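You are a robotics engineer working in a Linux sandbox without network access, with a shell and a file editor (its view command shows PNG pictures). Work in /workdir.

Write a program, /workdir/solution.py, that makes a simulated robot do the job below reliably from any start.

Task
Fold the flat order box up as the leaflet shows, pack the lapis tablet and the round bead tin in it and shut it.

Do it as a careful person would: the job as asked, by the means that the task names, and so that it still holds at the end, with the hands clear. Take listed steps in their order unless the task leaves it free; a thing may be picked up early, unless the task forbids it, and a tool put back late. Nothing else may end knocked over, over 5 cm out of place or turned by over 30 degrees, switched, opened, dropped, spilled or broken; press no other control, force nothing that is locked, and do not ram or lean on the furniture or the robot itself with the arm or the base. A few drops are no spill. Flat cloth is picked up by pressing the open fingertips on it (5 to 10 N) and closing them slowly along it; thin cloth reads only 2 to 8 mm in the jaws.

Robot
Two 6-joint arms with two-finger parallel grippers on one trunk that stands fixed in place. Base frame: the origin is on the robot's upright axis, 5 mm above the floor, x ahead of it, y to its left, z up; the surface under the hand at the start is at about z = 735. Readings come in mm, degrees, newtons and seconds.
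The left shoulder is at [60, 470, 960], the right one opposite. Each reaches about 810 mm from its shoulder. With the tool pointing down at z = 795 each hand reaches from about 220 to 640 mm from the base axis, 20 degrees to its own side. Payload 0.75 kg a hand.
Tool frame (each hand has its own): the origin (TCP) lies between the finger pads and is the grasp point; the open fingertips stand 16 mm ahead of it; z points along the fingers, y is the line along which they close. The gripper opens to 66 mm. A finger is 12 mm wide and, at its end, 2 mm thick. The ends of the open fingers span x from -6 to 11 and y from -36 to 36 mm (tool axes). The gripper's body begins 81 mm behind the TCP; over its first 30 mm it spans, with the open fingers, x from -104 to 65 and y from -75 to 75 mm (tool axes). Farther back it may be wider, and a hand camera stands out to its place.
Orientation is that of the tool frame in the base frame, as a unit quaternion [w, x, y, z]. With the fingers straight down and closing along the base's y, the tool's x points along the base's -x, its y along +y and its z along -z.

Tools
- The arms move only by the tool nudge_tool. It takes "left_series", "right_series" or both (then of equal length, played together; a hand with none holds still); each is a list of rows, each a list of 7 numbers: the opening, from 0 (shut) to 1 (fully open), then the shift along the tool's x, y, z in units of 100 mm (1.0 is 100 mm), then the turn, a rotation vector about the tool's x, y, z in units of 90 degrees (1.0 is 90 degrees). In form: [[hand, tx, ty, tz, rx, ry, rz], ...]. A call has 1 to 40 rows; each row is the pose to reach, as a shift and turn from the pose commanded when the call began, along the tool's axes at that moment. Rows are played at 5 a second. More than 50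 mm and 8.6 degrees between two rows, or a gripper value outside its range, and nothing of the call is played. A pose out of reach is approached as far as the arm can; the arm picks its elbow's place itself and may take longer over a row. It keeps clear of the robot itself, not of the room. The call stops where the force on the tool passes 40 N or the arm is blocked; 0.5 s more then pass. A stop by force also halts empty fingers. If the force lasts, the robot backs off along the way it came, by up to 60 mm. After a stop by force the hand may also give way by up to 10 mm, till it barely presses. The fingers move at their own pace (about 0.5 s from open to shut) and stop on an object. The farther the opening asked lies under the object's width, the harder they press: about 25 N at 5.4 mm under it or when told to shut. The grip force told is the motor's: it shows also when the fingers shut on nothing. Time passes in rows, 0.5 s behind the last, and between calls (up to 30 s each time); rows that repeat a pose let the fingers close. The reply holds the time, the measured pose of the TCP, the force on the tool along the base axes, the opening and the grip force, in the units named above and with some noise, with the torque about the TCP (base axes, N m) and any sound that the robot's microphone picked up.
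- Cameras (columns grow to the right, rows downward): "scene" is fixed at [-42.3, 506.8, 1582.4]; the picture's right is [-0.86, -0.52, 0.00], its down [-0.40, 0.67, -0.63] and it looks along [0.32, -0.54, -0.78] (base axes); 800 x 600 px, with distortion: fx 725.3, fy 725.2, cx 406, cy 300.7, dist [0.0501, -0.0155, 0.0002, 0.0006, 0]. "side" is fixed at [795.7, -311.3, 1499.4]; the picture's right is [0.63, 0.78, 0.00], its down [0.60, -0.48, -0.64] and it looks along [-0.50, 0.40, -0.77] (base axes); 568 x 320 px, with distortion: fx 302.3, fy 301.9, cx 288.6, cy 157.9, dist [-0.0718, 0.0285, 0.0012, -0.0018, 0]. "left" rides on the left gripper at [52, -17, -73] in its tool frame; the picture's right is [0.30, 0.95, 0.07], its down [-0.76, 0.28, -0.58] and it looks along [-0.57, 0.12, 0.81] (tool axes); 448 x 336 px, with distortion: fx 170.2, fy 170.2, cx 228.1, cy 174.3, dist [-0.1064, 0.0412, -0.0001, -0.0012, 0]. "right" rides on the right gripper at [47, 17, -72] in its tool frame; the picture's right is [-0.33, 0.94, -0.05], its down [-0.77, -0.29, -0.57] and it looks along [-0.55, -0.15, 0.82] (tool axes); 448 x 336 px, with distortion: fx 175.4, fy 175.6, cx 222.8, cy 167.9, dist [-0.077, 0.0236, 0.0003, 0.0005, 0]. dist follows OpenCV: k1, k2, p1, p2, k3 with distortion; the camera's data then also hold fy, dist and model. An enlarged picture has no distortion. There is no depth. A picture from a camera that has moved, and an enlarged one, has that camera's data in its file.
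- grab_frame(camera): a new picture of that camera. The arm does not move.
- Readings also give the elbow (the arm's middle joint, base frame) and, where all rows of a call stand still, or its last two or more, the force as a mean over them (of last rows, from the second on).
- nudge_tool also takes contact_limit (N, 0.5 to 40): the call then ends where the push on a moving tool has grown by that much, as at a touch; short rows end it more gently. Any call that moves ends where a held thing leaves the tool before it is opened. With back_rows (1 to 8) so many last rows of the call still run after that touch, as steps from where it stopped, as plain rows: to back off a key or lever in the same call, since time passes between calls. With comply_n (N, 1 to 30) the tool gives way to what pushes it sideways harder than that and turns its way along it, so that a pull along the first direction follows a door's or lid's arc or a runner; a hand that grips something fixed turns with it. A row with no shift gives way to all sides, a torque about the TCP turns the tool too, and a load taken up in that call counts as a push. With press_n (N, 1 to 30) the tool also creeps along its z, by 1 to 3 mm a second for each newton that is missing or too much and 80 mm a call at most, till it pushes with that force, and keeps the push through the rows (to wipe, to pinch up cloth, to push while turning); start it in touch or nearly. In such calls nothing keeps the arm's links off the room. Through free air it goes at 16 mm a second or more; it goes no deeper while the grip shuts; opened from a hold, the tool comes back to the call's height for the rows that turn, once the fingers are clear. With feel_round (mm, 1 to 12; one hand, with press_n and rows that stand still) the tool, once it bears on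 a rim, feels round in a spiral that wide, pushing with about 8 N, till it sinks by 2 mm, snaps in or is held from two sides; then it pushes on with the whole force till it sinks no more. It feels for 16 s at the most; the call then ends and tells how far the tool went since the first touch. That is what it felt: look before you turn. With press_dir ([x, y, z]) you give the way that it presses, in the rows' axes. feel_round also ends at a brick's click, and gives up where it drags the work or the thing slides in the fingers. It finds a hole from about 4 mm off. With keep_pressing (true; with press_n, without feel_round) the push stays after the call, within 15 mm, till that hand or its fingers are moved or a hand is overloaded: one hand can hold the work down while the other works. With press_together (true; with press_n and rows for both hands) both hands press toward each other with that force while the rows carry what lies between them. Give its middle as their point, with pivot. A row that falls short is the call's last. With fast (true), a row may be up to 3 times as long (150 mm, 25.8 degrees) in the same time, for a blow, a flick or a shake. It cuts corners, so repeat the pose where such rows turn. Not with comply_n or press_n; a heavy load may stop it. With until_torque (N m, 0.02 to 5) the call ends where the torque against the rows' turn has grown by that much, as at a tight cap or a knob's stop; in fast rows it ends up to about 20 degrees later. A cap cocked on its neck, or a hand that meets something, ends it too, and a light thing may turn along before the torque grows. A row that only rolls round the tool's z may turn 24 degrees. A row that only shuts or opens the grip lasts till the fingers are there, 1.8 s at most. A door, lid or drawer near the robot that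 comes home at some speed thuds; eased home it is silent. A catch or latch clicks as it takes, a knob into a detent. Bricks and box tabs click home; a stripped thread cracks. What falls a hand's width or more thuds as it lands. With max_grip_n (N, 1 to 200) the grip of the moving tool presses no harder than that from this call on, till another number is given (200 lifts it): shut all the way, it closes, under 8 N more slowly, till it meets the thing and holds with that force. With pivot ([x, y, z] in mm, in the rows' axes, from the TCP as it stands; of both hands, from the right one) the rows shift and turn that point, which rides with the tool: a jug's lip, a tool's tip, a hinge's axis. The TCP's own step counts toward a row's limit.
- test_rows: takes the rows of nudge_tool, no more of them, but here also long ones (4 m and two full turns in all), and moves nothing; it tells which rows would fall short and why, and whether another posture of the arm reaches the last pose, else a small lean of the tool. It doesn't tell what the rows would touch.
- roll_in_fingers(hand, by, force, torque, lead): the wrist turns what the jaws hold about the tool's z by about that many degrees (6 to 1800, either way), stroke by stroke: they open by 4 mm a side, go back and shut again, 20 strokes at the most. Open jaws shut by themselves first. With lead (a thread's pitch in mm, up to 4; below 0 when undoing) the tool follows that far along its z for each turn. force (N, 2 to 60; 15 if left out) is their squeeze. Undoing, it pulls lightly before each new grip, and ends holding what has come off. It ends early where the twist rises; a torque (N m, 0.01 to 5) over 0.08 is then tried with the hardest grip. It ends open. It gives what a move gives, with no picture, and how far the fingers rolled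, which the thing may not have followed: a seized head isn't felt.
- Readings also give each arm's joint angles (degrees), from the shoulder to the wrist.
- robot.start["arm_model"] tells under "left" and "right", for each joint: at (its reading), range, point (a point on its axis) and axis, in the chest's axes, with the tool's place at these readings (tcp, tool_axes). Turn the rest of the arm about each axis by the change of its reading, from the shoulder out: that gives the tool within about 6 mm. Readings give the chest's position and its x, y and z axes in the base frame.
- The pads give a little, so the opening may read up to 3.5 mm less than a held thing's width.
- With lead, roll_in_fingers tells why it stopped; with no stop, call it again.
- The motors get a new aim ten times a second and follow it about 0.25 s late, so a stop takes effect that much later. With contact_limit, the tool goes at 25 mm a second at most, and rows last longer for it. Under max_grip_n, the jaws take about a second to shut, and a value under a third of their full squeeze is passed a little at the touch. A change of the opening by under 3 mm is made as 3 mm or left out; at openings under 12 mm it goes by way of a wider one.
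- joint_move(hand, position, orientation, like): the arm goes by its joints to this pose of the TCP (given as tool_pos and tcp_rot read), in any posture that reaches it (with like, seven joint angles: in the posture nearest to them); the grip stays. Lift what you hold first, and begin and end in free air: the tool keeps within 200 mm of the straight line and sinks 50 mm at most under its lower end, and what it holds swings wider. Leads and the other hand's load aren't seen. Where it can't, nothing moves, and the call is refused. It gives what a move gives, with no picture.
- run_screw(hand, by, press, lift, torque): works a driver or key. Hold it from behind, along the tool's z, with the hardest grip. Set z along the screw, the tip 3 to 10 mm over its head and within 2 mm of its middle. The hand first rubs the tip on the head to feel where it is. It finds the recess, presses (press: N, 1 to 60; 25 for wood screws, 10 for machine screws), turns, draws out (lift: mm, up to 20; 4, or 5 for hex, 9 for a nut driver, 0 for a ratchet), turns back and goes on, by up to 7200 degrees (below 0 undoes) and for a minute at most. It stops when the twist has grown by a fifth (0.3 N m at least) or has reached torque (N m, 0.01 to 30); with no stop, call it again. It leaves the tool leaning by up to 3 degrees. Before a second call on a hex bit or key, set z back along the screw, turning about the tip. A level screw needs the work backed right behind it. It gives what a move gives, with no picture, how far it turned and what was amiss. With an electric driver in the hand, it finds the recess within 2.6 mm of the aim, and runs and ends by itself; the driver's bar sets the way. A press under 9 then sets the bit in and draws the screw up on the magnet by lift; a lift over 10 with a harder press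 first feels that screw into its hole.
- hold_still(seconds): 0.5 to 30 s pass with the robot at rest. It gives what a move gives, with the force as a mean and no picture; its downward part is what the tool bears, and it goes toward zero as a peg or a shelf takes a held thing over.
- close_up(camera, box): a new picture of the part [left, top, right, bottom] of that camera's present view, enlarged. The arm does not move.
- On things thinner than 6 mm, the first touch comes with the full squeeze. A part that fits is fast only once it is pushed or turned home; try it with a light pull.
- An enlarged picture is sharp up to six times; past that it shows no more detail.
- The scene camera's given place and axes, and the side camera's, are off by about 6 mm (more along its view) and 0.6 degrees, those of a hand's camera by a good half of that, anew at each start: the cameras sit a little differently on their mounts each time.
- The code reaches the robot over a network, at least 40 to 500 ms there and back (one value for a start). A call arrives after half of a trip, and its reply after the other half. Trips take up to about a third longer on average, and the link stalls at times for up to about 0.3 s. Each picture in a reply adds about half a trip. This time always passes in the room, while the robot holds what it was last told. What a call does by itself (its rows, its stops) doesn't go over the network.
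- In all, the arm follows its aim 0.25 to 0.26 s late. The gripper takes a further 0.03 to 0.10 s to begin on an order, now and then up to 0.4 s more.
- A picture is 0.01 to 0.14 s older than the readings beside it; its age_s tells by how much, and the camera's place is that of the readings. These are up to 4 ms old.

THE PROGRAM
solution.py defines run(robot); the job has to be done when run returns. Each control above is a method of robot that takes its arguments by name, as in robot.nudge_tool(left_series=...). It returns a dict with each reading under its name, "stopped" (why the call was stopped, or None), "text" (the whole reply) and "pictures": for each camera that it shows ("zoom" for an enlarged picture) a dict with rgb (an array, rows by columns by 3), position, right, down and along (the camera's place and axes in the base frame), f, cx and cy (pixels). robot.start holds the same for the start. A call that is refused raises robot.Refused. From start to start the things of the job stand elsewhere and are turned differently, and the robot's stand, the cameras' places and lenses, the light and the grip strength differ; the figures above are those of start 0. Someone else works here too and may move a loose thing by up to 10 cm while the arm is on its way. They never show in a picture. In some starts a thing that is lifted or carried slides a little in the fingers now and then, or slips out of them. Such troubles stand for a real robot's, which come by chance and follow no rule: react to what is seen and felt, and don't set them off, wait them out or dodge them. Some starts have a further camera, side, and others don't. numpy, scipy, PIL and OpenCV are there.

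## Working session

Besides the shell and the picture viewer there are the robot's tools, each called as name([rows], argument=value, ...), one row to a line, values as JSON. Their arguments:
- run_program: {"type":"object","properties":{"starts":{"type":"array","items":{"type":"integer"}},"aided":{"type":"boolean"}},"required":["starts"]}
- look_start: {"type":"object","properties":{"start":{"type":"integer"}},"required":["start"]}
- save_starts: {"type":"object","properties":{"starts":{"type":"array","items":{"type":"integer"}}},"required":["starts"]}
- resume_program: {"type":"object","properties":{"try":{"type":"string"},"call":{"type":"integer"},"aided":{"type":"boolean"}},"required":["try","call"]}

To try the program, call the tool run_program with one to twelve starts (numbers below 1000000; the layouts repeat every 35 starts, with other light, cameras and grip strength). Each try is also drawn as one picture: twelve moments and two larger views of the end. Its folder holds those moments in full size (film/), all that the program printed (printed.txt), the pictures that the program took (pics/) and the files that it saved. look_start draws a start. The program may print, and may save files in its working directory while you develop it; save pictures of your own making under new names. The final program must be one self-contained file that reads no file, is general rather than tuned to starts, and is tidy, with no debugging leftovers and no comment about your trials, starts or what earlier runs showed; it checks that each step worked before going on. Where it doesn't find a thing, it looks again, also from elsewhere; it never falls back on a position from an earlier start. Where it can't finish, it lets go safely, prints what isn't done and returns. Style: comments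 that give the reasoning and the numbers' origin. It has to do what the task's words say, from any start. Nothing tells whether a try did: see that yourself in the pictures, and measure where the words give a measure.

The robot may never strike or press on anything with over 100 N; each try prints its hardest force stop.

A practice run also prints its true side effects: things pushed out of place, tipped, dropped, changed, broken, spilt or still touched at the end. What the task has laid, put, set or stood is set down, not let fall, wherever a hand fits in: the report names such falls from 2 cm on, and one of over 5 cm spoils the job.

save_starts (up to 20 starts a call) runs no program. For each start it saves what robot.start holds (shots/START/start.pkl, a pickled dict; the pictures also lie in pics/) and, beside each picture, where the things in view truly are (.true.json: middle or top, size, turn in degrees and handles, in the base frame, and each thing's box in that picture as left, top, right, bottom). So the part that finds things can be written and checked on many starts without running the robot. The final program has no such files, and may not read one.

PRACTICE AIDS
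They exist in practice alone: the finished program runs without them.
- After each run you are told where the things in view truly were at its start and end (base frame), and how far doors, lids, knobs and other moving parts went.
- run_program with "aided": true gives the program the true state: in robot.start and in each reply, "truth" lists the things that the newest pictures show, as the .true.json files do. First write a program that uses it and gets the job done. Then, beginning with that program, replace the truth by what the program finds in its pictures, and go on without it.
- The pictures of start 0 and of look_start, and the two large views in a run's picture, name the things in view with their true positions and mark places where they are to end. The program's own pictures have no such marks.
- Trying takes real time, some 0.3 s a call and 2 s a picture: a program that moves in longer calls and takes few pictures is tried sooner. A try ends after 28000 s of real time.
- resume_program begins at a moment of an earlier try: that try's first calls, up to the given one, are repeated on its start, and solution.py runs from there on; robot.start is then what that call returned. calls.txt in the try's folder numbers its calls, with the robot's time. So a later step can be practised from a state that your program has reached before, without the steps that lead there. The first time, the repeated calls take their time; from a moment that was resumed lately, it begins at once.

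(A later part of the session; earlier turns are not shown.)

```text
truly, at the end (base frame, mm): flat order box middle [354.0, 83.0, 744.0], turned -171.0 degrees; lapis tablet middle [326.0, 76.0, 754.0], turned 98.0 degrees; round bead tin middle [390.0, 84.0, 754.0], turned 127.0 degrees; flat order box wall top middle [341.0, 156.0, 791.0], turned to 92.7 degrees (shut 90.0, open 0.0); flat order box front wall middle [341.0, 159.0, 768.0], turned to 89.4 degrees (shut 90.0, open 0.0); flat order box inner wall middle [342.0, 152.0, 768.0], turned to 86.4 degrees (shut 90.0, open 0.0); flat order box left front ear middle [393.0, 164.0, 768.0], turned to 89.6 degrees (shut 90.0, open 0.0); flat order box lid flap middle [343.0, 149.0, 765.0], turned to 88.2 degrees (shut 90.0, open 0.0); flat order box lid middle [354.0, 79.0, 788.0], turned to 92.1 degrees (shut 90.0, open 0.0); flat order box left side middle [434.0, 97.0, 768.0], turned to 89.6 degrees (shut 90.0, open 0.0); flat order box left lid wing middle [431.0, 94.0, 770.0], turned to 87.8 degrees (shut 90.0, open 0.0); flat order box right lid wing middle [277.0, 68.0, 770.0], turned to 87.8 degrees (shut 90.0, open 0.0); flat order box right side middle [273.0, 70.0, 768.0], turned to 89.8 degrees (shut 90.0, open 0.0); flat order box left back ear middle [419.0, 21.0, 768.0], turned to 92.4 degrees (shut 90.0, open 0.0); flat order box right back ear middle [311.0, 6.0, 768.0], turned to 98.5 degrees (shut 90.0, open 0.0); flat order box back wall middle [366.0, 8.0, 768.0], turned to 90.6 degrees (shut 90.0, open 0.0)
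truly, parts that move: flat order box inner wall turns from 90 (shut) to 0 (open) degrees: 0 at the start, 0 to 109.7 on the way, 86.4 at the end; flat order box right side turns from 90 (shut) to 0 (open) degrees: -0 at the start, -0 to 135.2 on the way, 89.8 at the end; flat order box right back ear turns from 90 (shut) to 0 (open) degrees: 0 at the start, -1.7 to 172 on the way, 98.5 at the end; flat order box wall top turns from 90 (shut) to 0 (open) degrees: -0 at the start, -0 to 97.2 on the way, 92.7 at the end; flat order box right front ear turns from 90 (shut) to 0 (open) degrees: -0 at the start, -1.7 to 164.5 on the way, 89.6 at the end; flat order box front wall turns from 90 (shut) to 0 (open) degrees: -0 at the start, -0 to 90.6 on the way, 89.4 at the end; flat order box back wall turns from 90 (shut) to 0 (open) degrees: -0 at the start, -1.2 to 90.7 on the way, 90.6 at the end; flat order box right lid wing turns from 90 (shut) to 0 (open) degrees: 0 at the start, 0 to 105.3 on the way, 87.8 at the end
The box is folded, packed and shut.

start 33: the program ran to its end; ended at 1039 s after 603 calls; force stops 0; side effects: none; picture: runs/091_start33/film.png
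truly, at the start (base frame, mm): flat order box middle [391.0, -125.0, 751.0], turned 171.0 degrees; lapis tablet middle [476.0, 290.0, 758.0], turned -171.0 degrees; flat order box inside top [390.0, -126.0, 752.0], turned 171.0 degrees; round bead tin middle [257.0, 214.0, 758.0], turned 122.0 degrees; flat order box right side middle [286.0, -108.0, 751.0], turned to 0.0 degrees (shut 90.0, open 0.0); flat order box right back ear middle [271.0, -208.0, 751.0], turned to 0.0 degrees (shut 90.0, open 0.0); flat order box back wall middle [375.0, -224.0, 751.0], turned to -0.0 degrees (shut 90.0, open 0.0); flat order box right front ear middle [302.0, -7.0, 751.0], turned to -0.0 degrees (shut 90.0, open 0.0); flat order box front wall middle [406.0, -25.0, 751.0], turned to -0.0 degrees (shut 90.0, open 0.0); flat order box wall top middle [410.0, 2.0, 751.0], turned to -0.0 degrees (shut 90.0, open 0.0); flat order box left side middle [495.0, -141.0, 751.0], turned to -0.0 degrees (shut 90.0, open 0.0); flat order box right lid wing middle [266.0, -307.0, 751.0], turned to 0.0 degrees (shut 90.0, open 0.0); flat order box left back ear middle [480.0, -240.0, 751.0], turned to 0.0 degrees (shut 90.0, open 0.0); flat order box lid middle [361.0, -319.0, 751.0], turned to -0.0 degrees (shut 90.0, open 0.0); flat order box inner wall middle [414.0, 29.0, 751.0], turned to 0.0 degrees (shut 90.0, open 0.0); flat order box left front ear middle [510.0, -39.0, 751.0], turned to -0.0 degrees (shut 90.0, open 0.0)
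truly, at the end (base frame, mm): flat order box middle [368.0, 84.0, 751.0], turned -169.0 degrees; lapis tablet middle [342.0, 73.0, 761.0], turned 102.0 degrees; flat order box inside top [368.0, 83.0, 752.0], turned -169.0 degrees; round bead tin middle [405.0, 86.0, 761.0], turned 134.0 degrees; flat order box wall top middle [354.0, 157.0, 799.0], turned to 92.8 degrees (shut 90.0, open 0.0); flat order box front wall middle [353.0, 160.0, 775.0], turned to 89.4 degrees (shut 90.0, open 0.0); flat order box inner wall middle [354.0, 153.0, 775.0], turned to 86.4 degrees (shut 90.0, open 0.0); flat order box left front ear middle [405.0, 166.0, 775.0], turned to 89.6 degrees (shut 90.0, open 0.0); flat order box lid flap middle [355.0, 150.0, 773.0], turned to 88.3 degrees (shut 90.0, open 0.0); flat order box lid middle [368.0, 80.0, 796.0], turned to 92.0 degrees (shut 90.0, open 0.0); flat order box left lid wing middle [444.0, 97.0, 777.0], turned to 87.8 degrees (shut 90.0, open 0.0); flat order box left side middle [448.0, 100.0, 775.0], turned to 89.6 degrees (shut 90.0, open 0.0); flat order box right lid wing middle [292.0, 67.0, 777.0], turned to 87.8 degrees (shut 90.0, open 0.0); flat order box right side middle [287.0, 69.0, 775.0], turned to 89.6 degrees (shut 90.0, open 0.0); flat order box left back ear middle [435.0, 25.0, 775.0], turned to 93.8 degrees (shut 90.0, open 0.0); flat order box back wall middle [382.0, 9.0, 775.0], turned to 90.6 degrees (shut 90.0, open 0.0)
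truly, parts that move: flat order box right side turns from 90 (shut) to 0 (open) degrees: 0 at the start, 0 to 142.2 on the way, 89.6 at the end; flat order box right back ear turns from 90 (shut) to 0 (open) degrees: 0 at the start, -17.3 to 172 on the way, 93.3 at the end; flat order box back wall turns from 90 (shut) to 0 (open) degrees: -0 at the start, -1.2 to 90.7 on the way, 90.6 at the end; flat order box right front ear turns from 90 (shut) to 0 (open) degrees: -0 at the start, -17.3 to 164.2 on the way, 89.6 at the end; flat order box front wall turns from 90 (shut) to 0 (open) degrees: -0 at the start, -0 to 90.6 on the way, 89.4 at the end; flat order box wall top turns from 90 (shut) to 0 (open) degrees: -0 at the start, -0 to 97 on the way, 92.8 at the end; flat order box left side turns from 90 (shut) to 0 (open) degrees: -0 at the start, -0 to 140.8 on the way, 89.6 at the end; flat order box right lid wing turns from 90 (shut) to 0 (open) degrees: 0 at the start, 0 to 106.9 on the way, 87.8 at the end
The box is folded, packed and shut.

start 34: the program ran to its end; ended at 1086 s after 747 calls; force stops 0; side effects: none; picture: runs/091_start34/film.png
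truly, at the start (base frame, mm): flat order box middle [484.0, -182.0, 745.0], turned 161.0 degrees; lapis tablet middle [568.0, 95.0, 752.0], turned -37.0 degrees; flat order box inside top [484.0, -183.0, 746.0], turned 161.0 degrees; round bead tin middle [406.0, 60.0, 753.0], turned 101.0 degrees; flat order box right back ear middle [352.0, -243.0, 745.0], turned to 0.0 degrees (shut 90.0, open 0.0); flat order box right side middle [384.0, -148.0, 745.0], turned to 0.0 degrees (shut 90.0, open 0.0); flat order box back wall middle [452.0, -277.0, 745.0], turned to -0.0 degrees (shut 90.0, open 0.0); flat order box right lid wing middle [330.0, -340.0, 745.0], turned to 0.0 degrees (shut 90.0, open 0.0); flat order box right front ear middle [417.0, -51.0, 745.0], turned to -0.0 degrees (shut 90.0, open 0.0); flat order box lid middle [421.0, -367.0, 745.0], turned to -0.0 degrees (shut 90.0, open 0.0); flat order box front wall middle [517.0, -86.0, 745.0], turned to -0.0 degrees (shut 90.0, open 0.0); flat order box wall top middle [526.0, -60.0, 745.0], turned to -0.0 degrees (shut 90.0, open 0.0); flat order box left back ear middle [552.0, -310.0, 745.0], turned to 0.0 degrees (shut 90.0, open 0.0); flat order box left side middle [584.0, -216.0, 745.0], turned to -0.0 degrees (shut 90.0, open 0.0); flat order box inner wall middle [534.0, -35.0, 745.0], turned to 0.0 degrees (shut 90.0, open 0.0); flat order box left lid wing middle [510.0, -401.0, 745.0], turned to 0.0 degrees (shut 90.0, open 0.0)
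truly, at the end (base frame, mm): flat order box middle [381.0, 82.0, 745.0], turned -171.0 degrees; lapis tablet middle [354.0, 76.0, 755.0], turned 100.0 degrees; round bead tin middle [419.0, 83.0, 756.0], turned 110.0 degrees; flat order box wall top middle [370.0, 155.0, 793.0], turned to 93.7 degrees (shut 90.0, open 0.0); flat order box front wall middle [369.0, 158.0, 769.0], turned to 89.4 degrees (shut 90.0, open 0.0); flat order box inner wall middle [370.0, 151.0, 769.0], turned to 85.4 degrees (shut 90.0, open 0.0); flat order box lid flap middle [371.0, 147.0, 767.0], turned to 88.7 degrees (shut 90.0, open 0.0); flat order box left front ear middle [421.0, 163.0, 769.0], turned to 89.6 degrees (shut 90.0, open 0.0); flat order box lid middle [382.0, 78.0, 790.0], turned to 92.1 degrees (shut 90.0, open 0.0); flat order box right side middle [301.0, 69.0, 769.0], turned to 89.8 degrees (shut 90.0, open 0.0); flat order box right lid wing middle [305.0, 67.0, 771.0], turned to 87.8 degrees (shut 90.0, open 0.0); flat order box left lid wing middle [458.0, 92.0, 771.0], turned to 87.8 degrees (shut 90.0, open 0.0); flat order box left side middle [462.0, 95.0, 769.0], turned to 89.6 degrees (shut 90.0, open 0.0); flat order box right back ear middle [339.0, 3.0, 769.0], turned to 93.8 degrees (shut 90.0, open 0.0); flat order box back wall middle [393.0, 7.0, 769.0], turned to 90.6 degrees (shut 90.0, open 0.0); flat order box left back ear middle [447.0, 20.0, 769.0], turned to 93.0 degrees (shut 90.0, open 0.0)
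truly, parts that move: flat order box right back ear turns from 90 (shut) to 0 (open) degrees: 0 at the start, -18.9 to 172 on the way, 93.8 at the end; flat order box right side turns from 90 (shut) to 0 (open) degrees: 0 at the start, 0 to 142.8 on the way, 89.8 at the end; flat order box back wall turns from 90 (shut) to 0 (open) degrees: -0 at the start, -1.1 to 90.6 on the way, 90.6 at the end; flat order box right lid wing turns from 90 (shut) to 0 (open) degrees: 0 at the start, 0 to 104 on the way, 87.8 at the end; flat order box right front ear turns from 90 (shut) to 0 (open) degrees: -0 at the start, -18.9 to 163.8 on the way, 89.6 at the end; flat order box lid turns from 90 (shut) to 0 (open) degrees: -0 at the start, -3.2 to 92.1 on the way, 92.1 at the end; flat order box front wall turns from 90 (shut) to 0 (open) degrees: -0 at the start, -0 to 90.6 on the way, 89.4 at the end; flat order box wall top turns from 90 (shut) to 0 (open) degrees: -0 at the start, -0 to 97.4 on the way, 93.7 at the end
The box is folded, packed and shut.

start 1001: the program ran to its end; ended at 966 s after 755 calls; force stops 0; side effects: none; picture: runs/091_start1001/film.png
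truly, at the start (base frame, mm): flat order box middle [426.0, -161.0, 749.0], turned -169.0 degrees; lapis tablet middle [359.0, 92.0, 756.0], turned 180.0 degrees; flat order box inside top [426.0, -163.0, 751.0], turned -169.0 degrees; round bead tin middle [609.0, -50.0, 757.0], turned -17.0 degrees; flat order box inner wall middle [397.0, -9.0, 749.0], turned to 0.0 degrees (shut 90.0, open 0.0); flat order box wall top middle [402.0, -35.0, 749.0], turned to -0.0 degrees (shut 90.0, open 0.0); flat order box front wall middle [407.0, -62.0, 749.0], turned to -0.0 degrees (shut 90.0, open 0.0); flat order box right front ear middle [303.0, -80.0, 749.0], turned to -0.0 degrees (shut 90.0, open 0.0); flat order box right side middle [322.0, -181.0, 749.0], turned to -0.0 degrees (shut 90.0, open 0.0); flat order box right back ear middle [341.0, -279.0, 749.0], turned to 0.0 degrees (shut 90.0, open 0.0); flat order box back wall middle [445.0, -260.0, 749.0], turned to -0.0 degrees (shut 90.0, open 0.0); flat order box left front ear middle [511.0, -41.0, 749.0], turned to -0.0 degrees (shut 90.0, open 0.0); flat order box right lid wing middle [369.0, -375.0, 749.0], turned to 0.0 degrees (shut 90.0, open 0.0); flat order box lid middle [462.0, -354.0, 749.0], turned to 0.0 degrees (shut 90.0, open 0.0); flat order box left side middle [530.0, -142.0, 749.0], turned to -0.0 degrees (shut 90.0, open 0.0); flat order box left back ear middle [548.0, -240.0, 749.0], turned to 0.0 degrees (shut 90.0, open 0.0)
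truly, at the end (base frame, mm): flat order box middle [375.0, 86.0, 749.0], turned -170.0 degrees; lapis tablet middle [350.0, 78.0, 759.0], turned 100.0 degrees; round bead tin middle [410.0, 88.0, 760.0], turned -125.0 degrees; flat order box wall top middle [362.0, 159.0, 797.0], turned to 93.4 degrees (shut 90.0, open 0.0); flat order box front wall middle [362.0, 162.0, 773.0], turned to 89.4 degrees (shut 90.0, open 0.0); flat order box inner wall middle [363.0, 155.0, 773.0], turned to 85.8 degrees (shut 90.0, open 0.0); flat order box lid flap middle [364.0, 152.0, 771.0], turned to 88.2 degrees (shut 90.0, open 0.0); flat order box lid middle [376.0, 82.0, 794.0], turned to 92.1 degrees (shut 90.0, open 0.0); flat order box right lid wing middle [299.0, 70.0, 775.0], turned to 87.8 degrees (shut 90.0, open 0.0); flat order box right side middle [295.0, 72.0, 773.0], turned to 89.6 degrees (shut 90.0, open 0.0); flat order box left lid wing middle [452.0, 98.0, 775.0], turned to 87.8 degrees (shut 90.0, open 0.0); flat order box left side middle [456.0, 101.0, 773.0], turned to 89.6 degrees (shut 90.0, open 0.0); flat order box right back ear middle [334.0, 6.0, 773.0], turned to 92.1 degrees (shut 90.0, open 0.0); flat order box back wall middle [389.0, 11.0, 773.0], turned to 90.6 degrees (shut 90.0, open 0.0); flat order box left back ear middle [442.0, 25.0, 773.0], turned to 93.0 degrees (shut 90.0, open 0.0); order box leaflet middle [750.0, -312.0, 880.0], turned -90.0 degrees
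truly, parts that move: flat order box inner wall turns from 90 (shut) to 0 (open) degrees: 0 at the start, 0 to 109.9 on the way, 85.8 at the end; flat order box wall top turns from 90 (shut) to 0 (open) degrees: -0 at the start, -0.1 to 97.4 on the way, 93.4 at the end; flat order box front wall turns from 90 (shut) to 0 (open) degrees: -0 at the start, -0 to 90.6 on the way, 89.4 at the end; flat order box right front ear turns from 90 (shut) to 0 (open) degrees: -0 at the start, -16.5 to 167.4 on the way, 89.6 at the end; flat order box right side turns from 90 (shut) to 0 (open) degrees: -0 at the start, -0 to 142 on the way, 89.6 at the end; flat order box right back ear turns from 90 (shut) to 0 (open) degrees: 0 at the start, -16.5 to 172 on the way, 92.1 at the end; flat order box back wall turns from 90 (shut) to 0 (open) degrees: -0 at the start, -1 to 90.6 on the way, 90.6 at the end; flat order box left front ear turns from 90 (shut) to 0 (open) degrees: -0 at the start, -6.5 to 164.3 on the way, 89.6 at the end
far side: not in place yet
far side: not in place yet
The box is folded, packed and shut.

start 2002: the program ran to its end; ended at 971 s after 624 calls; force stops 0; side effects: none; picture: runs/091_start2002/film.png
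truly, at the start (base frame, mm): flat order box middle [391.0, -75.0, 736.0], turned 173.0 degrees; lapis tablet middle [486.0, 283.0, 742.0], turned 86.0 degrees; flat order box inside top [390.0, -76.0, 737.0], turned 173.0 degrees; round bead tin middle [370.0, 200.0, 743.0], turned 9.0 degrees; flat order box right side middle [286.0, -61.0, 736.0], turned to -0.0 degrees (shut 90.0, open 0.0); flat order box front wall middle [403.0, 25.0, 736.0], turned to -0.0 degrees (shut 90.0, open 0.0); flat order box back wall middle [378.0, -175.0, 736.0], turned to -0.0 degrees (shut 90.0, open 0.0); flat order box right front ear middle [299.0, 40.0, 736.0], turned to -0.0 degrees (shut 90.0, open 0.0); flat order box right back ear middle [273.0, -161.0, 736.0], turned to 0.0 degrees (shut 90.0, open 0.0); flat order box wall top middle [407.0, 52.0, 736.0], turned to -0.0 degrees (shut 90.0, open 0.0); flat order box inner wall middle [410.0, 79.0, 736.0], turned to 0.0 degrees (shut 90.0, open 0.0); flat order box left side middle [495.0, -88.0, 736.0], turned to -0.0 degrees (shut 90.0, open 0.0); flat order box left front ear middle [508.0, 14.0, 736.0], turned to -0.0 degrees (shut 90.0, open 0.0); flat order box left back ear middle [483.0, -187.0, 736.0], turned to 0.0 degrees (shut 90.0, open 0.0); flat order box lid middle [366.0, -269.0, 736.0], turned to 0.0 degrees (shut 90.0, open 0.0); flat order box right lid wing middle [271.0, -260.0, 736.0], turned to 0.0 degrees (shut 90.0, open 0.0)
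truly, at the end (base frame, mm): flat order box middle [362.0, 101.0, 736.0], turned -172.0 degrees; lapis tablet middle [334.0, 94.0, 745.0], turned 100.0 degrees; flat order box inside top [362.0, 99.0, 737.0], turned -172.0 degrees; round bead tin middle [399.0, 98.0, 746.0], turned 18.0 degrees; flat order box wall top middle [351.0, 174.0, 784.0], turned to 92.0 degrees (shut 90.0, open 0.0); flat order box front wall middle [351.0, 177.0, 760.0], turned to 89.4 degrees (shut 90.0, open 0.0); flat order box inner wall middle [352.0, 170.0, 760.0], turned to 87.1 degrees (shut 90.0, open 0.0); flat order box right front ear middle [299.0, 166.0, 760.0], turned to 89.6 degrees (shut 90.0, open 0.0); flat order box lid flap middle [352.0, 167.0, 758.0], turned to 88.2 degrees (shut 90.0, open 0.0); flat order box left front ear middle [403.0, 181.0, 760.0], turned to 89.6 degrees (shut 90.0, open 0.0); flat order box lid middle [362.0, 97.0, 781.0], turned to 92.0 degrees (shut 90.0, open 0.0); flat order box right lid wing middle [285.0, 88.0, 762.0], turned to 87.8 degrees (shut 90.0, open 0.0); flat order box right side middle [281.0, 90.0, 760.0], turned to 89.6 degrees (shut 90.0, open 0.0); flat order box left lid wing middle [439.0, 110.0, 762.0], turned to 87.8 degrees (shut 90.0, open 0.0); flat order box left side middle [442.0, 113.0, 760.0], turned to 89.6 degrees (shut 90.0, open 0.0); flat order box right back ear middle [317.0, 22.0, 760.0], turned to 93.2 degrees (shut 90.0, open 0.0)
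truly, parts that move: flat order box right side turns from 90 (shut) to 0 (open) degrees: -0 at the start, -0 to 140.7 on the way, 89.6 at the end; flat order box front wall turns from 90 (shut) to 0 (open) degrees: -0 at the start, -0 to 90.6 on the way, 89.4 at the end; flat order box back wall turns from 90 (shut) to 0 (open) degrees: -0 at the start, -1.3 to 90.7 on the way, 90.6 at the end; flat order box right front ear turns from 90 (shut) to 0 (open) degrees: -0 at the start, -13 to 163.9 on the way, 89.6 at the end; flat order box right back ear turns from 90 (shut) to 0 (open) degrees: 0 at the start, -12.9 to 172 on the way, 93.2 at the end; flat order box wall top turns from 90 (shut) to 0 (open) degrees: -0 at the start, -0 to 97.6 on the way, 92 at the end; flat order box inner wall turns from 90 (shut) to 0 (open) degrees: 0 at the start, 0 to 106.9 on the way, 87.1 at the end; flat order box left side turns from 90 (shut) to 0 (open) degrees: -0 at the start, -0 to 142 on the way, 89.6 at the end
The box is folded, packed and shut.

start 3003: the program ran to its end; ended at 5 s after 3 calls; force stops 0; side effects: none; picture: runs/091_start3003/film.png
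truly, at the start (base frame, mm): flat order box middle [284.0, -236.0, 748.0], turned 140.0 degrees; lapis tablet middle [467.0, -79.0, 755.0], turned -8.0 degrees; flat order box inside top [283.0, -238.0, 749.0], turned 140.0 degrees; round bead tin middle [394.0, 7.0, 755.0], turned 79.0 degrees; order box leaflet middle [462.0, -533.0, 879.0], turned -130.0 degrees; flat order box right front ear middle [268.0, -90.0, 748.0], turned to -0.0 degrees (shut 90.0, open 0.0); flat order box left back ear middle [301.0, -381.0, 748.0], turned to 0.0 degrees (shut 90.0, open 0.0); flat order box left side middle [365.0, -304.0, 748.0], turned to -0.0 degrees (shut 90.0, open 0.0); flat order box inner wall middle [383.0, -117.0, 748.0], turned to 0.0 degrees (shut 90.0, open 0.0); flat order box wall top middle [366.0, -138.0, 748.0], turned to -0.0 degrees (shut 90.0, open 0.0); flat order box left lid wing middle [230.0, -451.0, 748.0], turned to 0.0 degrees (shut 90.0, open 0.0); flat order box front wall middle [348.0, -159.0, 748.0], turned to -0.0 degrees (shut 90.0, open 0.0); flat order box right side middle [202.0, -169.0, 748.0], turned to -0.0 degrees (shut 90.0, open 0.0); flat order box left front ear middle [431.0, -225.0, 748.0], turned to -0.0 degrees (shut 90.0, open 0.0); flat order box back wall middle [220.0, -314.0, 748.0], turned to -0.0 degrees (shut 90.0, open 0.0); flat order box lid middle [159.0, -388.0, 748.0], turned to 0.0 degrees (shut 90.0, open 0.0)
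truly, at the end (base frame, mm): flat order box middle [284.0, -236.0, 748.0], turned 140.0 degrees; lapis tablet middle [467.0, -79.0, 755.0], turned -8.0 degrees; flat order box inside top [283.0, -238.0, 749.0], turned 140.0 degrees; round bead tin middle [394.0, 7.0, 755.0], turned 79.0 degrees; flat order box left back ear middle [301.0, -381.0, 748.0], turned to 0.0 degrees (shut 90.0, open 0.0); flat order box left side middle [365.0, -304.0, 748.0], turned to -0.0 degrees (shut 90.0, open 0.0); flat order box back wall middle [220.0, -314.0, 748.0], turned to -0.0 degrees (shut 90.0, open 0.0); flat order box left lid wing middle [230.0, -451.0, 748.0], turned to 0.0 degrees (shut 90.0, open 0.0); flat order box left front ear middle [431.0, -225.0, 748.0], turned to -0.0 degrees (shut 90.0, open 0.0); flat order box lid middle [159.0, -388.0, 748.0], turned to 0.0 degrees (shut 90.0, open 0.0); order box leaflet middle [462.0, -533.0, 879.0], turned -130.0 degrees; flat order box front wall middle [348.0, -159.0, 748.0], turned to -0.0 degrees (shut 90.0, open 0.0); flat order box right back ear middle [139.0, -246.0, 748.0], turned to 0.0 degrees (shut 90.0, open 0.0); flat order box right side middle [202.0, -169.0, 748.0], turned to -0.0 degrees (shut 90.0, open 0.0); flat order box wall top middle [366.0, -138.0, 748.0], turned to -0.0 degrees (shut 90.0, open 0.0); flat order box inner wall middle [383.0, -117.0, 748.0], turned to 0.0 degrees (shut 90.0, open 0.0)
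truly, parts that move: flat order box right front ear turns from 90 (shut) to 0 (open) degrees: -0 at the start, -0 to -0 on the way, -0 at the end; flat order box left back ear turns from 90 (shut) to 0 (open) degrees: 0 at the start, 0 to 0 on the way, 0 at the end; flat order box left side turns from 90 (shut) to 0 (open) degrees: -0 at the start, -0 to -0 on the way, -0 at the end; flat order box inner wall turns from 90 (shut) to 0 (open) degrees: 0 at the start, 0 to 0 on the way, 0 at the end; flat order box wall top turns from 90 (shut) to 0 (open) degrees: -0 at the start, -0 to -0 on the way, -0 at the end; flat order box left lid wing turns from 90 (shut) to 0 (open) degrees: 0 at the start, 0 to 0 on the way, 0 at the end; flat order box front wall turns from 90 (shut) to 0 (open) degrees: -0 at the start, -0 to -0 on the way, -0 at the end; flat order box right side turns from 90 (shut) to 0 (open) degrees: -0 at the start, -0 to -0 on the way, -0 at the end
Stopped: the left hand has no way through. Not done: far side, near side, near back ear, far back ear, near front ear, far front ear, front wall, back wall, far wing, near wing, flap, packing, lid.

start 4004: the program ran to its end; ended at 1007 s after 699 calls; force stops 0; side effects: none; picture: runs/091_start4004/film.png
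truly, at the start (base frame, mm): flat order box middle [473.0, -55.0, 750.0], turned -159.0 degrees; lapis tablet middle [364.0, 221.0, 756.0], turned 82.0 degrees; flat order box inside top [473.0, -56.0, 751.0], turned -159.0 degrees; round bead tin middle [405.0, 351.0, 758.0], turned 166.0 degrees; flat order box right side middle [374.0, -93.0, 750.0], turned to -0.0 degrees (shut 90.0, open 0.0); flat order box right front ear middle [337.0, 3.0, 750.0], turned to -0.0 degrees (shut 90.0, open 0.0); flat order box inner wall middle [417.0, 90.0, 750.0], turned to 0.0 degrees (shut 90.0, open 0.0); flat order box right back ear middle [410.0, -186.0, 750.0], turned to 0.0 degrees (shut 90.0, open 0.0); flat order box wall top middle [426.0, 65.0, 750.0], turned to -0.0 degrees (shut 90.0, open 0.0); flat order box front wall middle [436.0, 39.0, 750.0], turned to -0.0 degrees (shut 90.0, open 0.0); flat order box left front ear middle [534.0, 79.0, 750.0], turned to -0.0 degrees (shut 90.0, open 0.0); flat order box back wall middle [509.0, -149.0, 750.0], turned to -0.0 degrees (shut 90.0, open 0.0); flat order box right lid wing middle [455.0, -275.0, 750.0], turned to 0.0 degrees (shut 90.0, open 0.0); flat order box left side middle [571.0, -17.0, 750.0], turned to -0.0 degrees (shut 90.0, open 0.0); flat order box lid middle [543.0, -238.0, 750.0], turned to 0.0 degrees (shut 90.0, open 0.0)
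truly, at the end (base frame, mm): flat order box middle [380.0, 94.0, 750.0], turned -173.0 degrees; lapis tablet middle [352.0, 87.0, 759.0], turned 96.0 degrees; round bead tin middle [414.0, 93.0, 761.0], turned 174.0 degrees; flat order box wall top middle [371.0, 167.0, 798.0], turned to 93.5 degrees (shut 90.0, open 0.0); flat order box front wall middle [370.0, 170.0, 774.0], turned to 89.4 degrees (shut 90.0, open 0.0); flat order box inner wall middle [371.0, 163.0, 774.0], turned to 85.6 degrees (shut 90.0, open 0.0); flat order box lid flap middle [372.0, 160.0, 772.0], turned to 88.2 degrees (shut 90.0, open 0.0); flat order box left front ear middle [423.0, 173.0, 774.0], turned to 89.6 degrees (shut 90.0, open 0.0); flat order box lid middle [381.0, 89.0, 795.0], turned to 92.1 degrees (shut 90.0, open 0.0); flat order box right side middle [299.0, 84.0, 774.0], turned to 89.6 degrees (shut 90.0, open 0.0); flat order box right lid wing middle [303.0, 82.0, 776.0], turned to 87.8 degrees (shut 90.0, open 0.0); flat order box left lid wing middle [457.0, 101.0, 776.0], turned to 87.8 degrees (shut 90.0, open 0.0); flat order box left side middle [461.0, 104.0, 774.0], turned to 89.6 degrees (shut 90.0, open 0.0); flat order box right back ear middle [335.0, 15.0, 774.0], turned to 92.4 degrees (shut 90.0, open 0.0); flat order box back wall middle [390.0, 18.0, 774.0], turned to 90.6 degrees (shut 90.0, open 0.0); flat order box left back ear middle [443.0, 30.0, 774.0], turned to 93.7 degrees (shut 90.0, open 0.0)
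truly, parts that move: flat order box right side turns from 90 (shut) to 0 (open) degrees: -0 at the start, -0 to 136 on the way, 89.6 at the end; flat order box right front ear turns from 90 (shut) to 0 (open) degrees: -0 at the start, -3.1 to 167.3 on the way, 89.6 at the end; flat order box inner wall turns from 90 (shut) to 0 (open) degrees: 0 at the start, 0 to 108 on the way, 85.6 at the end; flat order box right back ear turns from 90 (shut) to 0 (open) degrees: 0 at the start, -3.1 to 172 on the way, 92.4 at the end; flat order box wall top turns from 90 (shut) to 0 (open) degrees: -0 at the start, -0 to 97.3 on the way, 93.5 at the end; flat order box front wall turns from 90 (shut) to 0 (open) degrees: -0 at the start, -0 to 90.5 on the way, 89.4 at the end; flat order box left front ear turns from 90 (shut) to 0 (open) degrees: -0 at the start, -0.4 to 164.2 on the way, 89.6 at the end; flat order box back wall turns from 90 (shut) to 0 (open) degrees: -0 at the start, -1 to 90.6 on the way, 90.6 at the end
The box is folded, packed and shut.

start 5005: the program ran to its end; ended at 832 s after 646 calls; force stops 0; side effects: none; picture: runs/091_start5005/film.png
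truly, at the start (base frame, mm): flat order box middle [316.0, 20.0, 737.0], turned 159.0 degrees; lapis tablet middle [358.0, 354.0, 744.0], turned 100.0 degrees; flat order box inside top [316.0, 18.0, 738.0], turned 159.0 degrees; round bead tin middle [243.0, 249.0, 745.0], turned 59.0 degrees; flat order box left side middle [415.0, -19.0, 737.0], turned to -0.0 degrees (shut 90.0, open 0.0); flat order box back wall middle [280.0, -74.0, 737.0], turned to -0.0 degrees (shut 90.0, open 0.0); flat order box left back ear middle [378.0, -112.0, 737.0], turned to 0.0 degrees (shut 90.0, open 0.0); flat order box front wall middle [353.0, 114.0, 737.0], turned to -0.0 degrees (shut 90.0, open 0.0); flat order box left front ear middle [452.0, 77.0, 737.0], turned to -0.0 degrees (shut 90.0, open 0.0); flat order box wall top middle [363.0, 139.0, 737.0], turned to -0.0 degrees (shut 90.0, open 0.0); flat order box right side middle [218.0, 58.0, 737.0], turned to 0.0 degrees (shut 90.0, open 0.0); flat order box right back ear middle [182.0, -35.0, 737.0], turned to 0.0 degrees (shut 90.0, open 0.0); flat order box inner wall middle [373.0, 164.0, 737.0], turned to 0.0 degrees (shut 90.0, open 0.0); flat order box lid middle [245.0, -163.0, 737.0], turned to 0.0 degrees (shut 90.0, open 0.0); flat order box left lid wing middle [333.0, -201.0, 737.0], turned to 0.0 degrees (shut 90.0, open 0.0); flat order box right front ear middle [255.0, 154.0, 737.0], turned to -0.0 degrees (shut 90.0, open 0.0)
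truly, at the end (base frame, mm): flat order box middle [357.0, 107.0, 737.0], turned -170.0 degrees; lapis tablet middle [330.0, 97.0, 747.0], turned 100.0 degrees; flat order box inside top [357.0, 106.0, 738.0], turned -170.0 degrees; round bead tin middle [395.0, 107.0, 748.0], turned -111.0 degrees; flat order box wall top middle [345.0, 180.0, 785.0], turned to 79.9 degrees (shut 90.0, open 0.0); flat order box front wall middle [344.0, 183.0, 761.0], turned to 89.5 degrees (shut 90.0, open 0.0); flat order box inner wall middle [345.0, 176.0, 762.0], turned to 99.1 degrees (shut 90.0, open 0.0); flat order box left front ear middle [397.0, 189.0, 761.0], turned to 89.6 degrees (shut 90.0, open 0.0); flat order box lid flap middle [346.0, 173.0, 758.0], turned to 88.3 degrees (shut 90.0, open 0.0); flat order box right front ear middle [293.0, 171.0, 761.0], turned to 89.6 degrees (shut 90.0, open 0.0); flat order box lid middle [358.0, 103.0, 781.0], turned to 92.0 degrees (shut 90.0, open 0.0); flat order box left lid wing middle [434.0, 118.0, 763.0], turned to 87.8 degrees (shut 90.0, open 0.0); flat order box left side middle [438.0, 121.0, 761.0], turned to 89.7 degrees (shut 90.0, open 0.0); flat order box right lid wing middle [281.0, 92.0, 763.0], turned to 87.8 degrees (shut 90.0, open 0.0); flat order box right side middle [277.0, 94.0, 761.0], turned to 89.8 degrees (shut 90.0, open 0.0); flat order box right back ear middle [315.0, 30.0, 761.0], turned to 97.7 degrees (shut 90.0, open 0.0)
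truly, parts that move: flat order box left side turns from 90 (shut) to 0 (open) degrees: -0 at the start, -0 to 145.3 on the way, 89.7 at the end; flat order box back wall turns from 90 (shut) to 0 (open) degrees: -0 at the start, -1.2 to 90.8 on the way, 90.7 at the end; flat order box left back ear turns from 90 (shut) to 0 (open) degrees: 0 at the start, -25.4 to 168.9 on the way, 94.9 at the end; flat order box front wall turns from 90 (shut) to 0 (open) degrees: -0 at the start, -0 to 90.5 on the way, 89.5 at the end; flat order box left front ear turns from 90 (shut) to 0 (open) degrees: -0 at the start, -25.4 to 166.1 on the way, 89.6 at the end; flat order box wall top turns from 90 (shut) to 0 (open) degrees: -0 at the start, -0 to 97.4 on the way, 79.9 at the end; flat order box right side turns from 90 (shut) to 0 (open) degrees: 0 at the start, 0 to 141.6 on the way, 89.8 at the end; flat order box right back ear turns from 90 (shut) to 0 (open) degrees: 0 at the start, -14.7 to 172 on the way, 97.7 at the end
The box is folded, packed and shut.
```

```bash
cd /workdir && cp solution.py old/solution_run91.py && cat runs/091_start3003/calls.txt | cut -c1-400; ls runs/091_start3003 runs/091_start3003/pics; sed -n 110,253p src/20_arm.py
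```

```text
1 1.1 s joint_move
2 1.9 s joint_move
3 5.2 s nudge_tool
runs/091_start3003:
calls.txt
film
film.png
pics
printed.txt
solution.py

runs/091_start3003/pics:
000_left.json
000_left.png
000_right.json
000_right.png
000_scene.json
000_scene.png
000_side.json
000_side.png
        return (np.cross(T[:3, 3] - places, force) * axes).sum(1) / 1000

    def true_pose(self, q):
        return self.forward(q + self.offset + self.flex * self.weight(q))

    @property
    def tip(self):
        return self.true_pose(self.q)

    def reading_for(self, T, like=None):
        q = self.solve(T, like)
        return q - self.offset - self.flex * self.weight(q)

    def lag(self, q, way):
        """Reading minus command for joints that came to rest turning that way."""
        load = self.weight(q)
        learnt = (self.learnt[0] * (1 - way) + self.learnt[1] * (1 + way)) / 2
        return SAG * load - way * (PLAY + PLAY_PER_NM * abs(load)) + learnt

    def learn(self, rate):
        miss = np.clip(self.q - self.sent - self.lag(self.q, self.way), -.6, .6)
        self.learnt[0] += rate * miss * (self.way < -.9)
        self.learnt[1] += rate * miss * (self.way > .9)
        self.learnt = np.clip(self.learnt, -1.5, 1.5)


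class Arms:
    """Moves both arms through true fingertip poses, ahead of their sag and friction."""

    def __init__(self, robot):
        self.robot = robot
        self.left, self.right = self.both = Arm("left", robot.start), Arm("right", robot.start)
        self.clicks = 0

    def other(self, arm):
        return self.left if arm is self.right else self.right

    def call(self, tool, **arguments):
        try:
            reply = getattr(self.robot, tool)(**arguments)
        except self.robot.Refused as refusal:
            for arm in self.both:
                arm.goal = arm.tip
            raise Trouble(f"a move was refused: {refusal}") from refusal
        for arm in self.both:
            arm.update(reply)
        self.clicks += reply["text"].count("click")
        return reply

    def swing(self, arm, T):
        """Go by the joints, through free air. This also tells us the command anew."""
        q = arm.reading_for(T)
        way = np.sign(q - arm.q)
        sent = q - arm.lag(q, way)
        tcp = arm.tcp(sent)
        like = np.insert(sent, 2, 0)
        like[[0, 4, 6]] *= -arm.side
        self.call("joint_move", hand=arm.name, position=tcp[:3, 3].tolist(), like=like.tolist(),
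                  orientation=np.roll(Rotation.from_matrix(tcp[:3, :3]).as_quat(), 1).tolist())
        arm.way, arm.sent, arm.goal, arm.in_step = way, sent, T, True

    def move(self, paths, speed=120, free=True, rest=0, **options):
        """Follow {arm: [Step or pose, ...]} at `speed` mm/s; lists of equal length go in step.
        `free` says that the hands end in the air, so the joints' lag can be learnt from them."""
        legs = {arm: [p if isinstance(p, Step) else Step(p) for p in (path if isinstance(path, list) else [path])]
                for arm, path in paths.items()}
        rows = {arm: [] for arm in legs}
        state = {arm: (Step(arm.goal, arm.grip, arm.push), arm.way,
                       arm.q if arm.free else arm.reading_for(arm.goal, arm.q)) for arm in legs}
        for k in range(max(map(len, legs.values()))):
            ends = {arm: leg[min(k, len(leg) - 1)] for arm, leg in legs.items()}
            spans = {arm: between(state[arm][0].pose, ends[arm].pose) for arm in legs}
            # Five rows a second. A degree of turn counts as 4 mm, what it moves the wrist by,
            # and a newton as 1 mm, what the arm gives under it.
            length = max(max(norm(s[:3]), 4 * norm(s[3:]), norm(ends[arm].push - state[arm][0].push))
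                         for arm, s in spans.items())
            count = int(length * 5 / speed + .9) or 1
            for arm, end in ends.items():
                begin, way, q = state[arm]
                end = end._replace(grip=begin.grip) if end.grip is None else end
                for t in np.arange(1, count + 1) / count:
                    before, q = q, arm.reading_for(begin.pose @ small(spans[arm] * t), q)
                    if arm.slack(q) < 2:
                        raise Trouble(f"the {arm.name} arm cannot reach {q.round()}")
                    way = np.clip(way + (q - before) / .04, -1, 1)
                    push = begin.push + (end.push - begin.push) * t
                    extra = SAG * arm.torque(q, push) if push.any() else 0
                    if end.push.any():
                        way = way * np.minimum(1, abs(q - before) / .02)   # at rest, friction needs no help
                    rows[arm].append((q - arm.lag(q, way) + extra, begin.grip + (end.grip - begin.grip) * t))
                state[arm] = end, way, q
        for arm in legs:
            rows[arm] += rows[arm][-1:] * rest
            (arm.goal, arm.grip, arm.push), arm.way, _ = state[arm]
            arm.free = free
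        done = self.play(rows, options)
        if done and free:
            for arm in legs:
                arm.learn(.5)
        return done

    def play(self, rows, options):
        """Send joint-space rows as nudges, halving any that pass 50 mm or 8.6 degrees."""
        todo = [{arm: (arm.tcp(q), grip) for arm, (q, grip) in zip(rows, row)} for row in zip(*rows.values())]
        while todo:
            first = last = {arm: (arm.tcp(arm.sent), arm.grip) for arm in self.both}
            series = []
            while todo and len(series) < 40:
                steps = {arm: between(last[arm][0], T) for arm, (T, _) in todo[0].items()}
                if any(norm(s[:3]) > 49 or norm(s[3:]) > 8.3 for s in steps.values()):
                    todo.insert(0, {arm: (last[arm][0] @ small(s / 2), todo[0][arm][1]) for arm, s in steps.items()})
                    continue
                last = todo.pop(0)
                series.append({arm: [min(grip / OPEN, 1), *(between(first[arm][0], T) / ROW_UNITS).tolist()]
                               for arm, (T, grip) in last.items()})
                if any(norm(row[4:]) > 1.3 for row in series[-1].values()):
                    break       # a rotation vector wraps round at half a turn
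            reply = self.call("nudge_tool", **options,
                              **{arm.name + "_series": [row[arm] for row in series] for arm in last})
            for arm, (T, _) in last.items():
                arm.sent = arm.solve(T @ TIP, arm.q)
            if reply["stopped"] or "short by" in reply["text"]:
                for arm in self.both:
                    arm.sent, arm.in_step = arm.q - arm.lag(arm.q, 0 * arm.way), False
                let_go = re.search(r"row (\d+).*left the tool", reply["text"])
                if not let_go:
                    for arm in self.both:
                        arm.goal, arm.push = arm.tip, np.zeros(3)
                    return False
                # Card that gives way in the jaws stops a call like a lost load, and slackens both
                # hands. Go on: whoever carries something checks the grip afterwards.
                left = [{arm: (first[arm][0] @ small(row[1:] * ROW_UNITS), row[0] * OPEN) for arm, row in both.items()}
                        for both in series[int(let_go[1]) - 1:]]
                todo = [{**first, **row} for row in left + todo]
        return True

    def settle(self, arm, within=1.0):
        """Repeat the goal until the fingertips read that near to it."""
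        for _ in range(4):
            if norm(between(arm.tip, arm.goal)[:3]) < within:
                break
            self.move({arm: arm.goal})
```

```bash
cd /workdir && cat src/40_room.py src/15_hand.py; ls shots | wc -l
```

```text
# ---------------------------------------------------------------- keeping clear

DECK_FRONT, DECK_TOP = 173, 842     # the robot's own deck, between its shoulders
LEAFLET_HEIGHT, LEAFLET_LEAN = 280, .4      # its board is 265 high and leans back by 0.5 of that
AMPLE = 20                          # mm of room to spare, beyond which more is no better


def hands_margin(one, other):
    """The hands' places are known well against each other and the card, and the balls stand out
    over them by 2 mm or more, so there each mm counts four times."""
    return 4 * ((cdist(one[:, :3], other[:, :3]) - one[:, None, 3] - other[:, 3]).min() + 2)


def from_deck(body):
    x, z = (body[:, [0, 2]] - [DECK_FRONT, DECK_TOP]).T
    return (np.hypot(np.maximum(x, 0), np.maximum(z, 0)) + np.minimum(np.maximum(x, z), 0) - body[:, 3]).min()


class Room:
    """The table, and what the arms have to keep clear of."""

    def __init__(self):
        self.table = 738.0      # about; the cameras find it to a mm
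        self.to_edge = self.to_leaflet = np.full(TABLE.xy.shape[:2], 999.)

    def chart(self, views, blank):
        """The mat's outline is the table's. What hides much of it from all views is the leaflet."""
        def parts(mask):
            return cv2.connectedComponents(cv2.morphologyEx(np.uint8(mask), cv2.MORPH_OPEN, np.ones((3, 3))))[1]

        seen, _, votes = np.sum([view.shows(TABLE.at(self.table)) for view in views], 0)
        mat = votes > seen / 6
        free = parts(mat | (TABLE.distance(TABLE.paint(blank.faces())) < 8))
        free = free == lookup(free, TABLE.index(blank.frame[:3, 3]))
        table = TABLE.hull(TABLE.xy[free & mat])
        x, y = np.moveaxis(TABLE.xy, -1, 0)
        hidden = ~free & ((TABLE.distance(table) < -20) | (x > 400) & (y < 100))
        wide = parts(TABLE.distance(hidden) < -28)      # wider than an item
        leaflet = np.isin(wide, wide[(wide > 0) & (x > 560) & (abs(y - blank.frame[1, 3]) < 250)])
        self.to_edge, self.to_leaflet = -TABLE.distance(table), TABLE.distance(hidden & (TABLE.distance(leaflet) < 42))

    def footing(self, points):
        """How far these points are from the table's edge; its wooden border is over 20 mm wide."""
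        return lookup(self.to_edge, TABLE.index(points)) + 20

    def from_leaflet(self, points):
        height = points[..., 2] - self.table
        beside = lookup(self.to_leaflet, TABLE.index(points - LEAFLET_LEAN * height[..., None] * X))
        return np.maximum(beside, height - LEAFLET_HEIGHT) - 3

    def margin(self, arm, step, card):
        """Room to spare for an arm at this step, in mm, and its body there. A degree to a joint's
        limit, or to the straight wrist that cannot be steered, counts as 2 mm."""
        q = arm.solve(step.pose)
        body = arm.body(q, step.grip)
        z, radius, deck = *body.T[2:], from_deck(body)
        q = q - arm.offset
        if step.push.any() and deck < 50:       # a push is a command beyond the touch, and the robot guards its commands
            deck = min(deck, from_deck(arm.body(q + SAG * arm.torque(q, step.push), step.grip)) + 4)
        # The fingers may touch the table and the card.
        return min(AMPLE, 2 * (arm.slack(q) - 5), 2 * (q[4] - 10), deck,
                   (self.from_leaflet(body[:, :3]) - radius).min(), 2 * (z - radius - self.table)[8:].min(),
                   4 * ((cdist(body[8:, :3], card) - radius[8:, None]).min(initial=AMPLE) + 3)), body


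def slanted(arm, lean, tilt=0.0, turn=0.0):
    """A hand that leans back toward its own side, tilts its top along x, and closes along x."""
    return rz(turn) @ ry(tilt) @ aim([0, -arm.side * sin(lean), -cos(lean)], arm.side * X)


class Mover(Arms):
    """Takes the hands from one piece of work to the next."""

    def __init__(self, robot, room):
        super().__init__(robot)
        self.room = room
        self.card = np.zeros((0, 3))    # points all over the box

    def margin(self, arm, steps):
        """Room to spare along a path, with the other hand where it is."""
        other = self.other(arm)
        beside = other.body(other.solve(other.tip), other.width)
        return min(min(spare, hands_margin(body, beside) / 2)
                   for spare, body in (self.room.margin(arm, step, self.card) for step in steps))

    def over(self, arm, T, height):
        lowest = (arm.body(arm.solve(T), OPEN) @ [0, 0, 1, -1]).min()
        return raised(T, max(0, self.room.table + height - lowest))

    def lift(self, arm, height):
        """Let go of any push and rise until all of the hand is that high over the table."""
        T = self.over(arm, arm.goal, height)
        if T[2, 3] > arm.goal[2, 3] + 3 or arm.push.any():
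            self.move({arm: [arm.goal, T]}, 160)

    def cross(self, arm, step, height):
        """Rise, and cross by the joints, clear of the other arm, to the place above `step`."""
        self.lift(arm, height)
        first, last = arm.solve(arm.goal), arm.solve(self.over(arm, step.pose, height))

        def by_way_of(*stops):
            return [Step(arm.forward(q), step.grip) for a, b in zip(stops, stops[1:])
                    for q in np.linspace(a, b, int(abs(b - a).max() / 7) + 2)[1:]]

        def aside(q, back, out, up):
            return arm.solve(pose([-back, arm.side * out, up]) @ arm.forward(q))

        def spare(steps):
            dip = max(self.over(arm, s.pose, height)[2, 3] - s.pose[2, 3] for s in steps)
            return min(self.margin(arm, steps), AMPLE + 10 - 2 * dip)

        route = by_way_of(first, last)
        if spare(route) < AMPLE:
            route = max([route] + [by_way_of(first, aside(first, *by), aside(last, *by), last) for by in (
                (0, 40, 20), (0, 90, 40), (0, 150, 60), (0, 0, 80), (50, 0, 40), (50, 80, 60))], key=spare)
        if spare(route) < -6:
            raise Trouble(f"the {arm.name} hand has no way through")
        if not self.move({arm: route}, 200):
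            raise Trouble(f"the {arm.name} hand met something on its way")


# ---------------------------------------------------------------- the hands

# A finger is a wedge, 9.7 by 2 mm at its tip. Per mm back from there, its half width, its
# thickness and the gap at its inner face grow by this much, and its middle drifts by this much
# along the tool's x (measured in pictures of it).
FINGER_WIDENS, FINGER_THICKENS, FINGER_GAP, FINGER_DRIFT = .275, .34, .09, -.075


def on_finger(side, opening, across, through, back):
    """A finger's point, `across` its width (-1 to 1) and `through` its thickness (0 to 1)."""
    grown = np.minimum(back, 65)
    y = opening / 2 + FINGER_GAP * grown + through * (2 + FINGER_THICKENS * grown)
    return np.stack([across * (4.85 + FINGER_WIDENS * grown) + FINGER_DRIFT * grown, side * y, -back], -1)


def balls(xs, ys, zs, radius):
    return [(x, y, z, radius) for x in xs for y in ys for z in zs]


# The rest of a hand as balls that cover it, from the fingertips (measured in pictures of it).
HAND_BODY = np.array(balls((-29, -4, 21), range(-69, 70, 23), [-96], 12)     # the fingers' rail
                     + balls((-22, -4), (-15, 15), [-124], 26)               # motor
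                     + balls([-4], [0], (-165, -205), 34)                    # wrist
                     + balls((-97, -70), (-11, 11), [-131], 25)              # housing on the back
                     + balls((30, 50), (-17, 17), [-100], 15))               # camera


@lru_cache(None)
def hand_balls(opening):
    """The whole hand as balls; the first eight are the fingers."""
    back = np.array([8, 22, 42, 64])
    return np.vstack([np.column_stack([on_finger(side, opening, 0, .5, back), 4 + FINGER_WIDENS * back])
                      for side in (1, -1)] + [HAND_BODY])


90
```

View /workdir/runs/091_start3003/film.png

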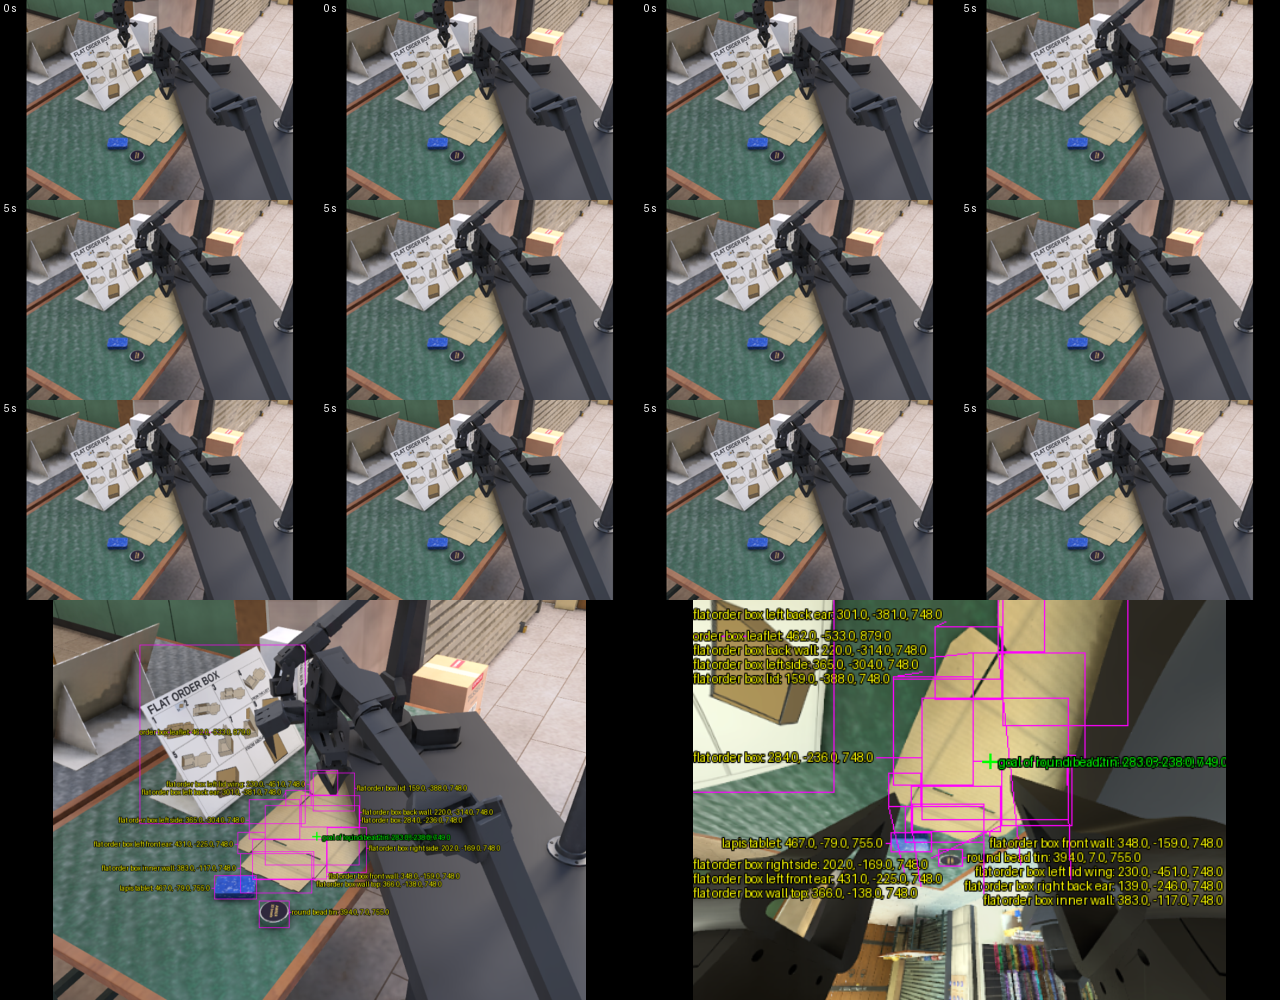

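save_starts(starts=[3003])

```text
shots/3003: start.pkl, pics/000_scene.true.json, pics/000_right.true.json, pics/000_left.true.json, pics/000_side.true.json
```

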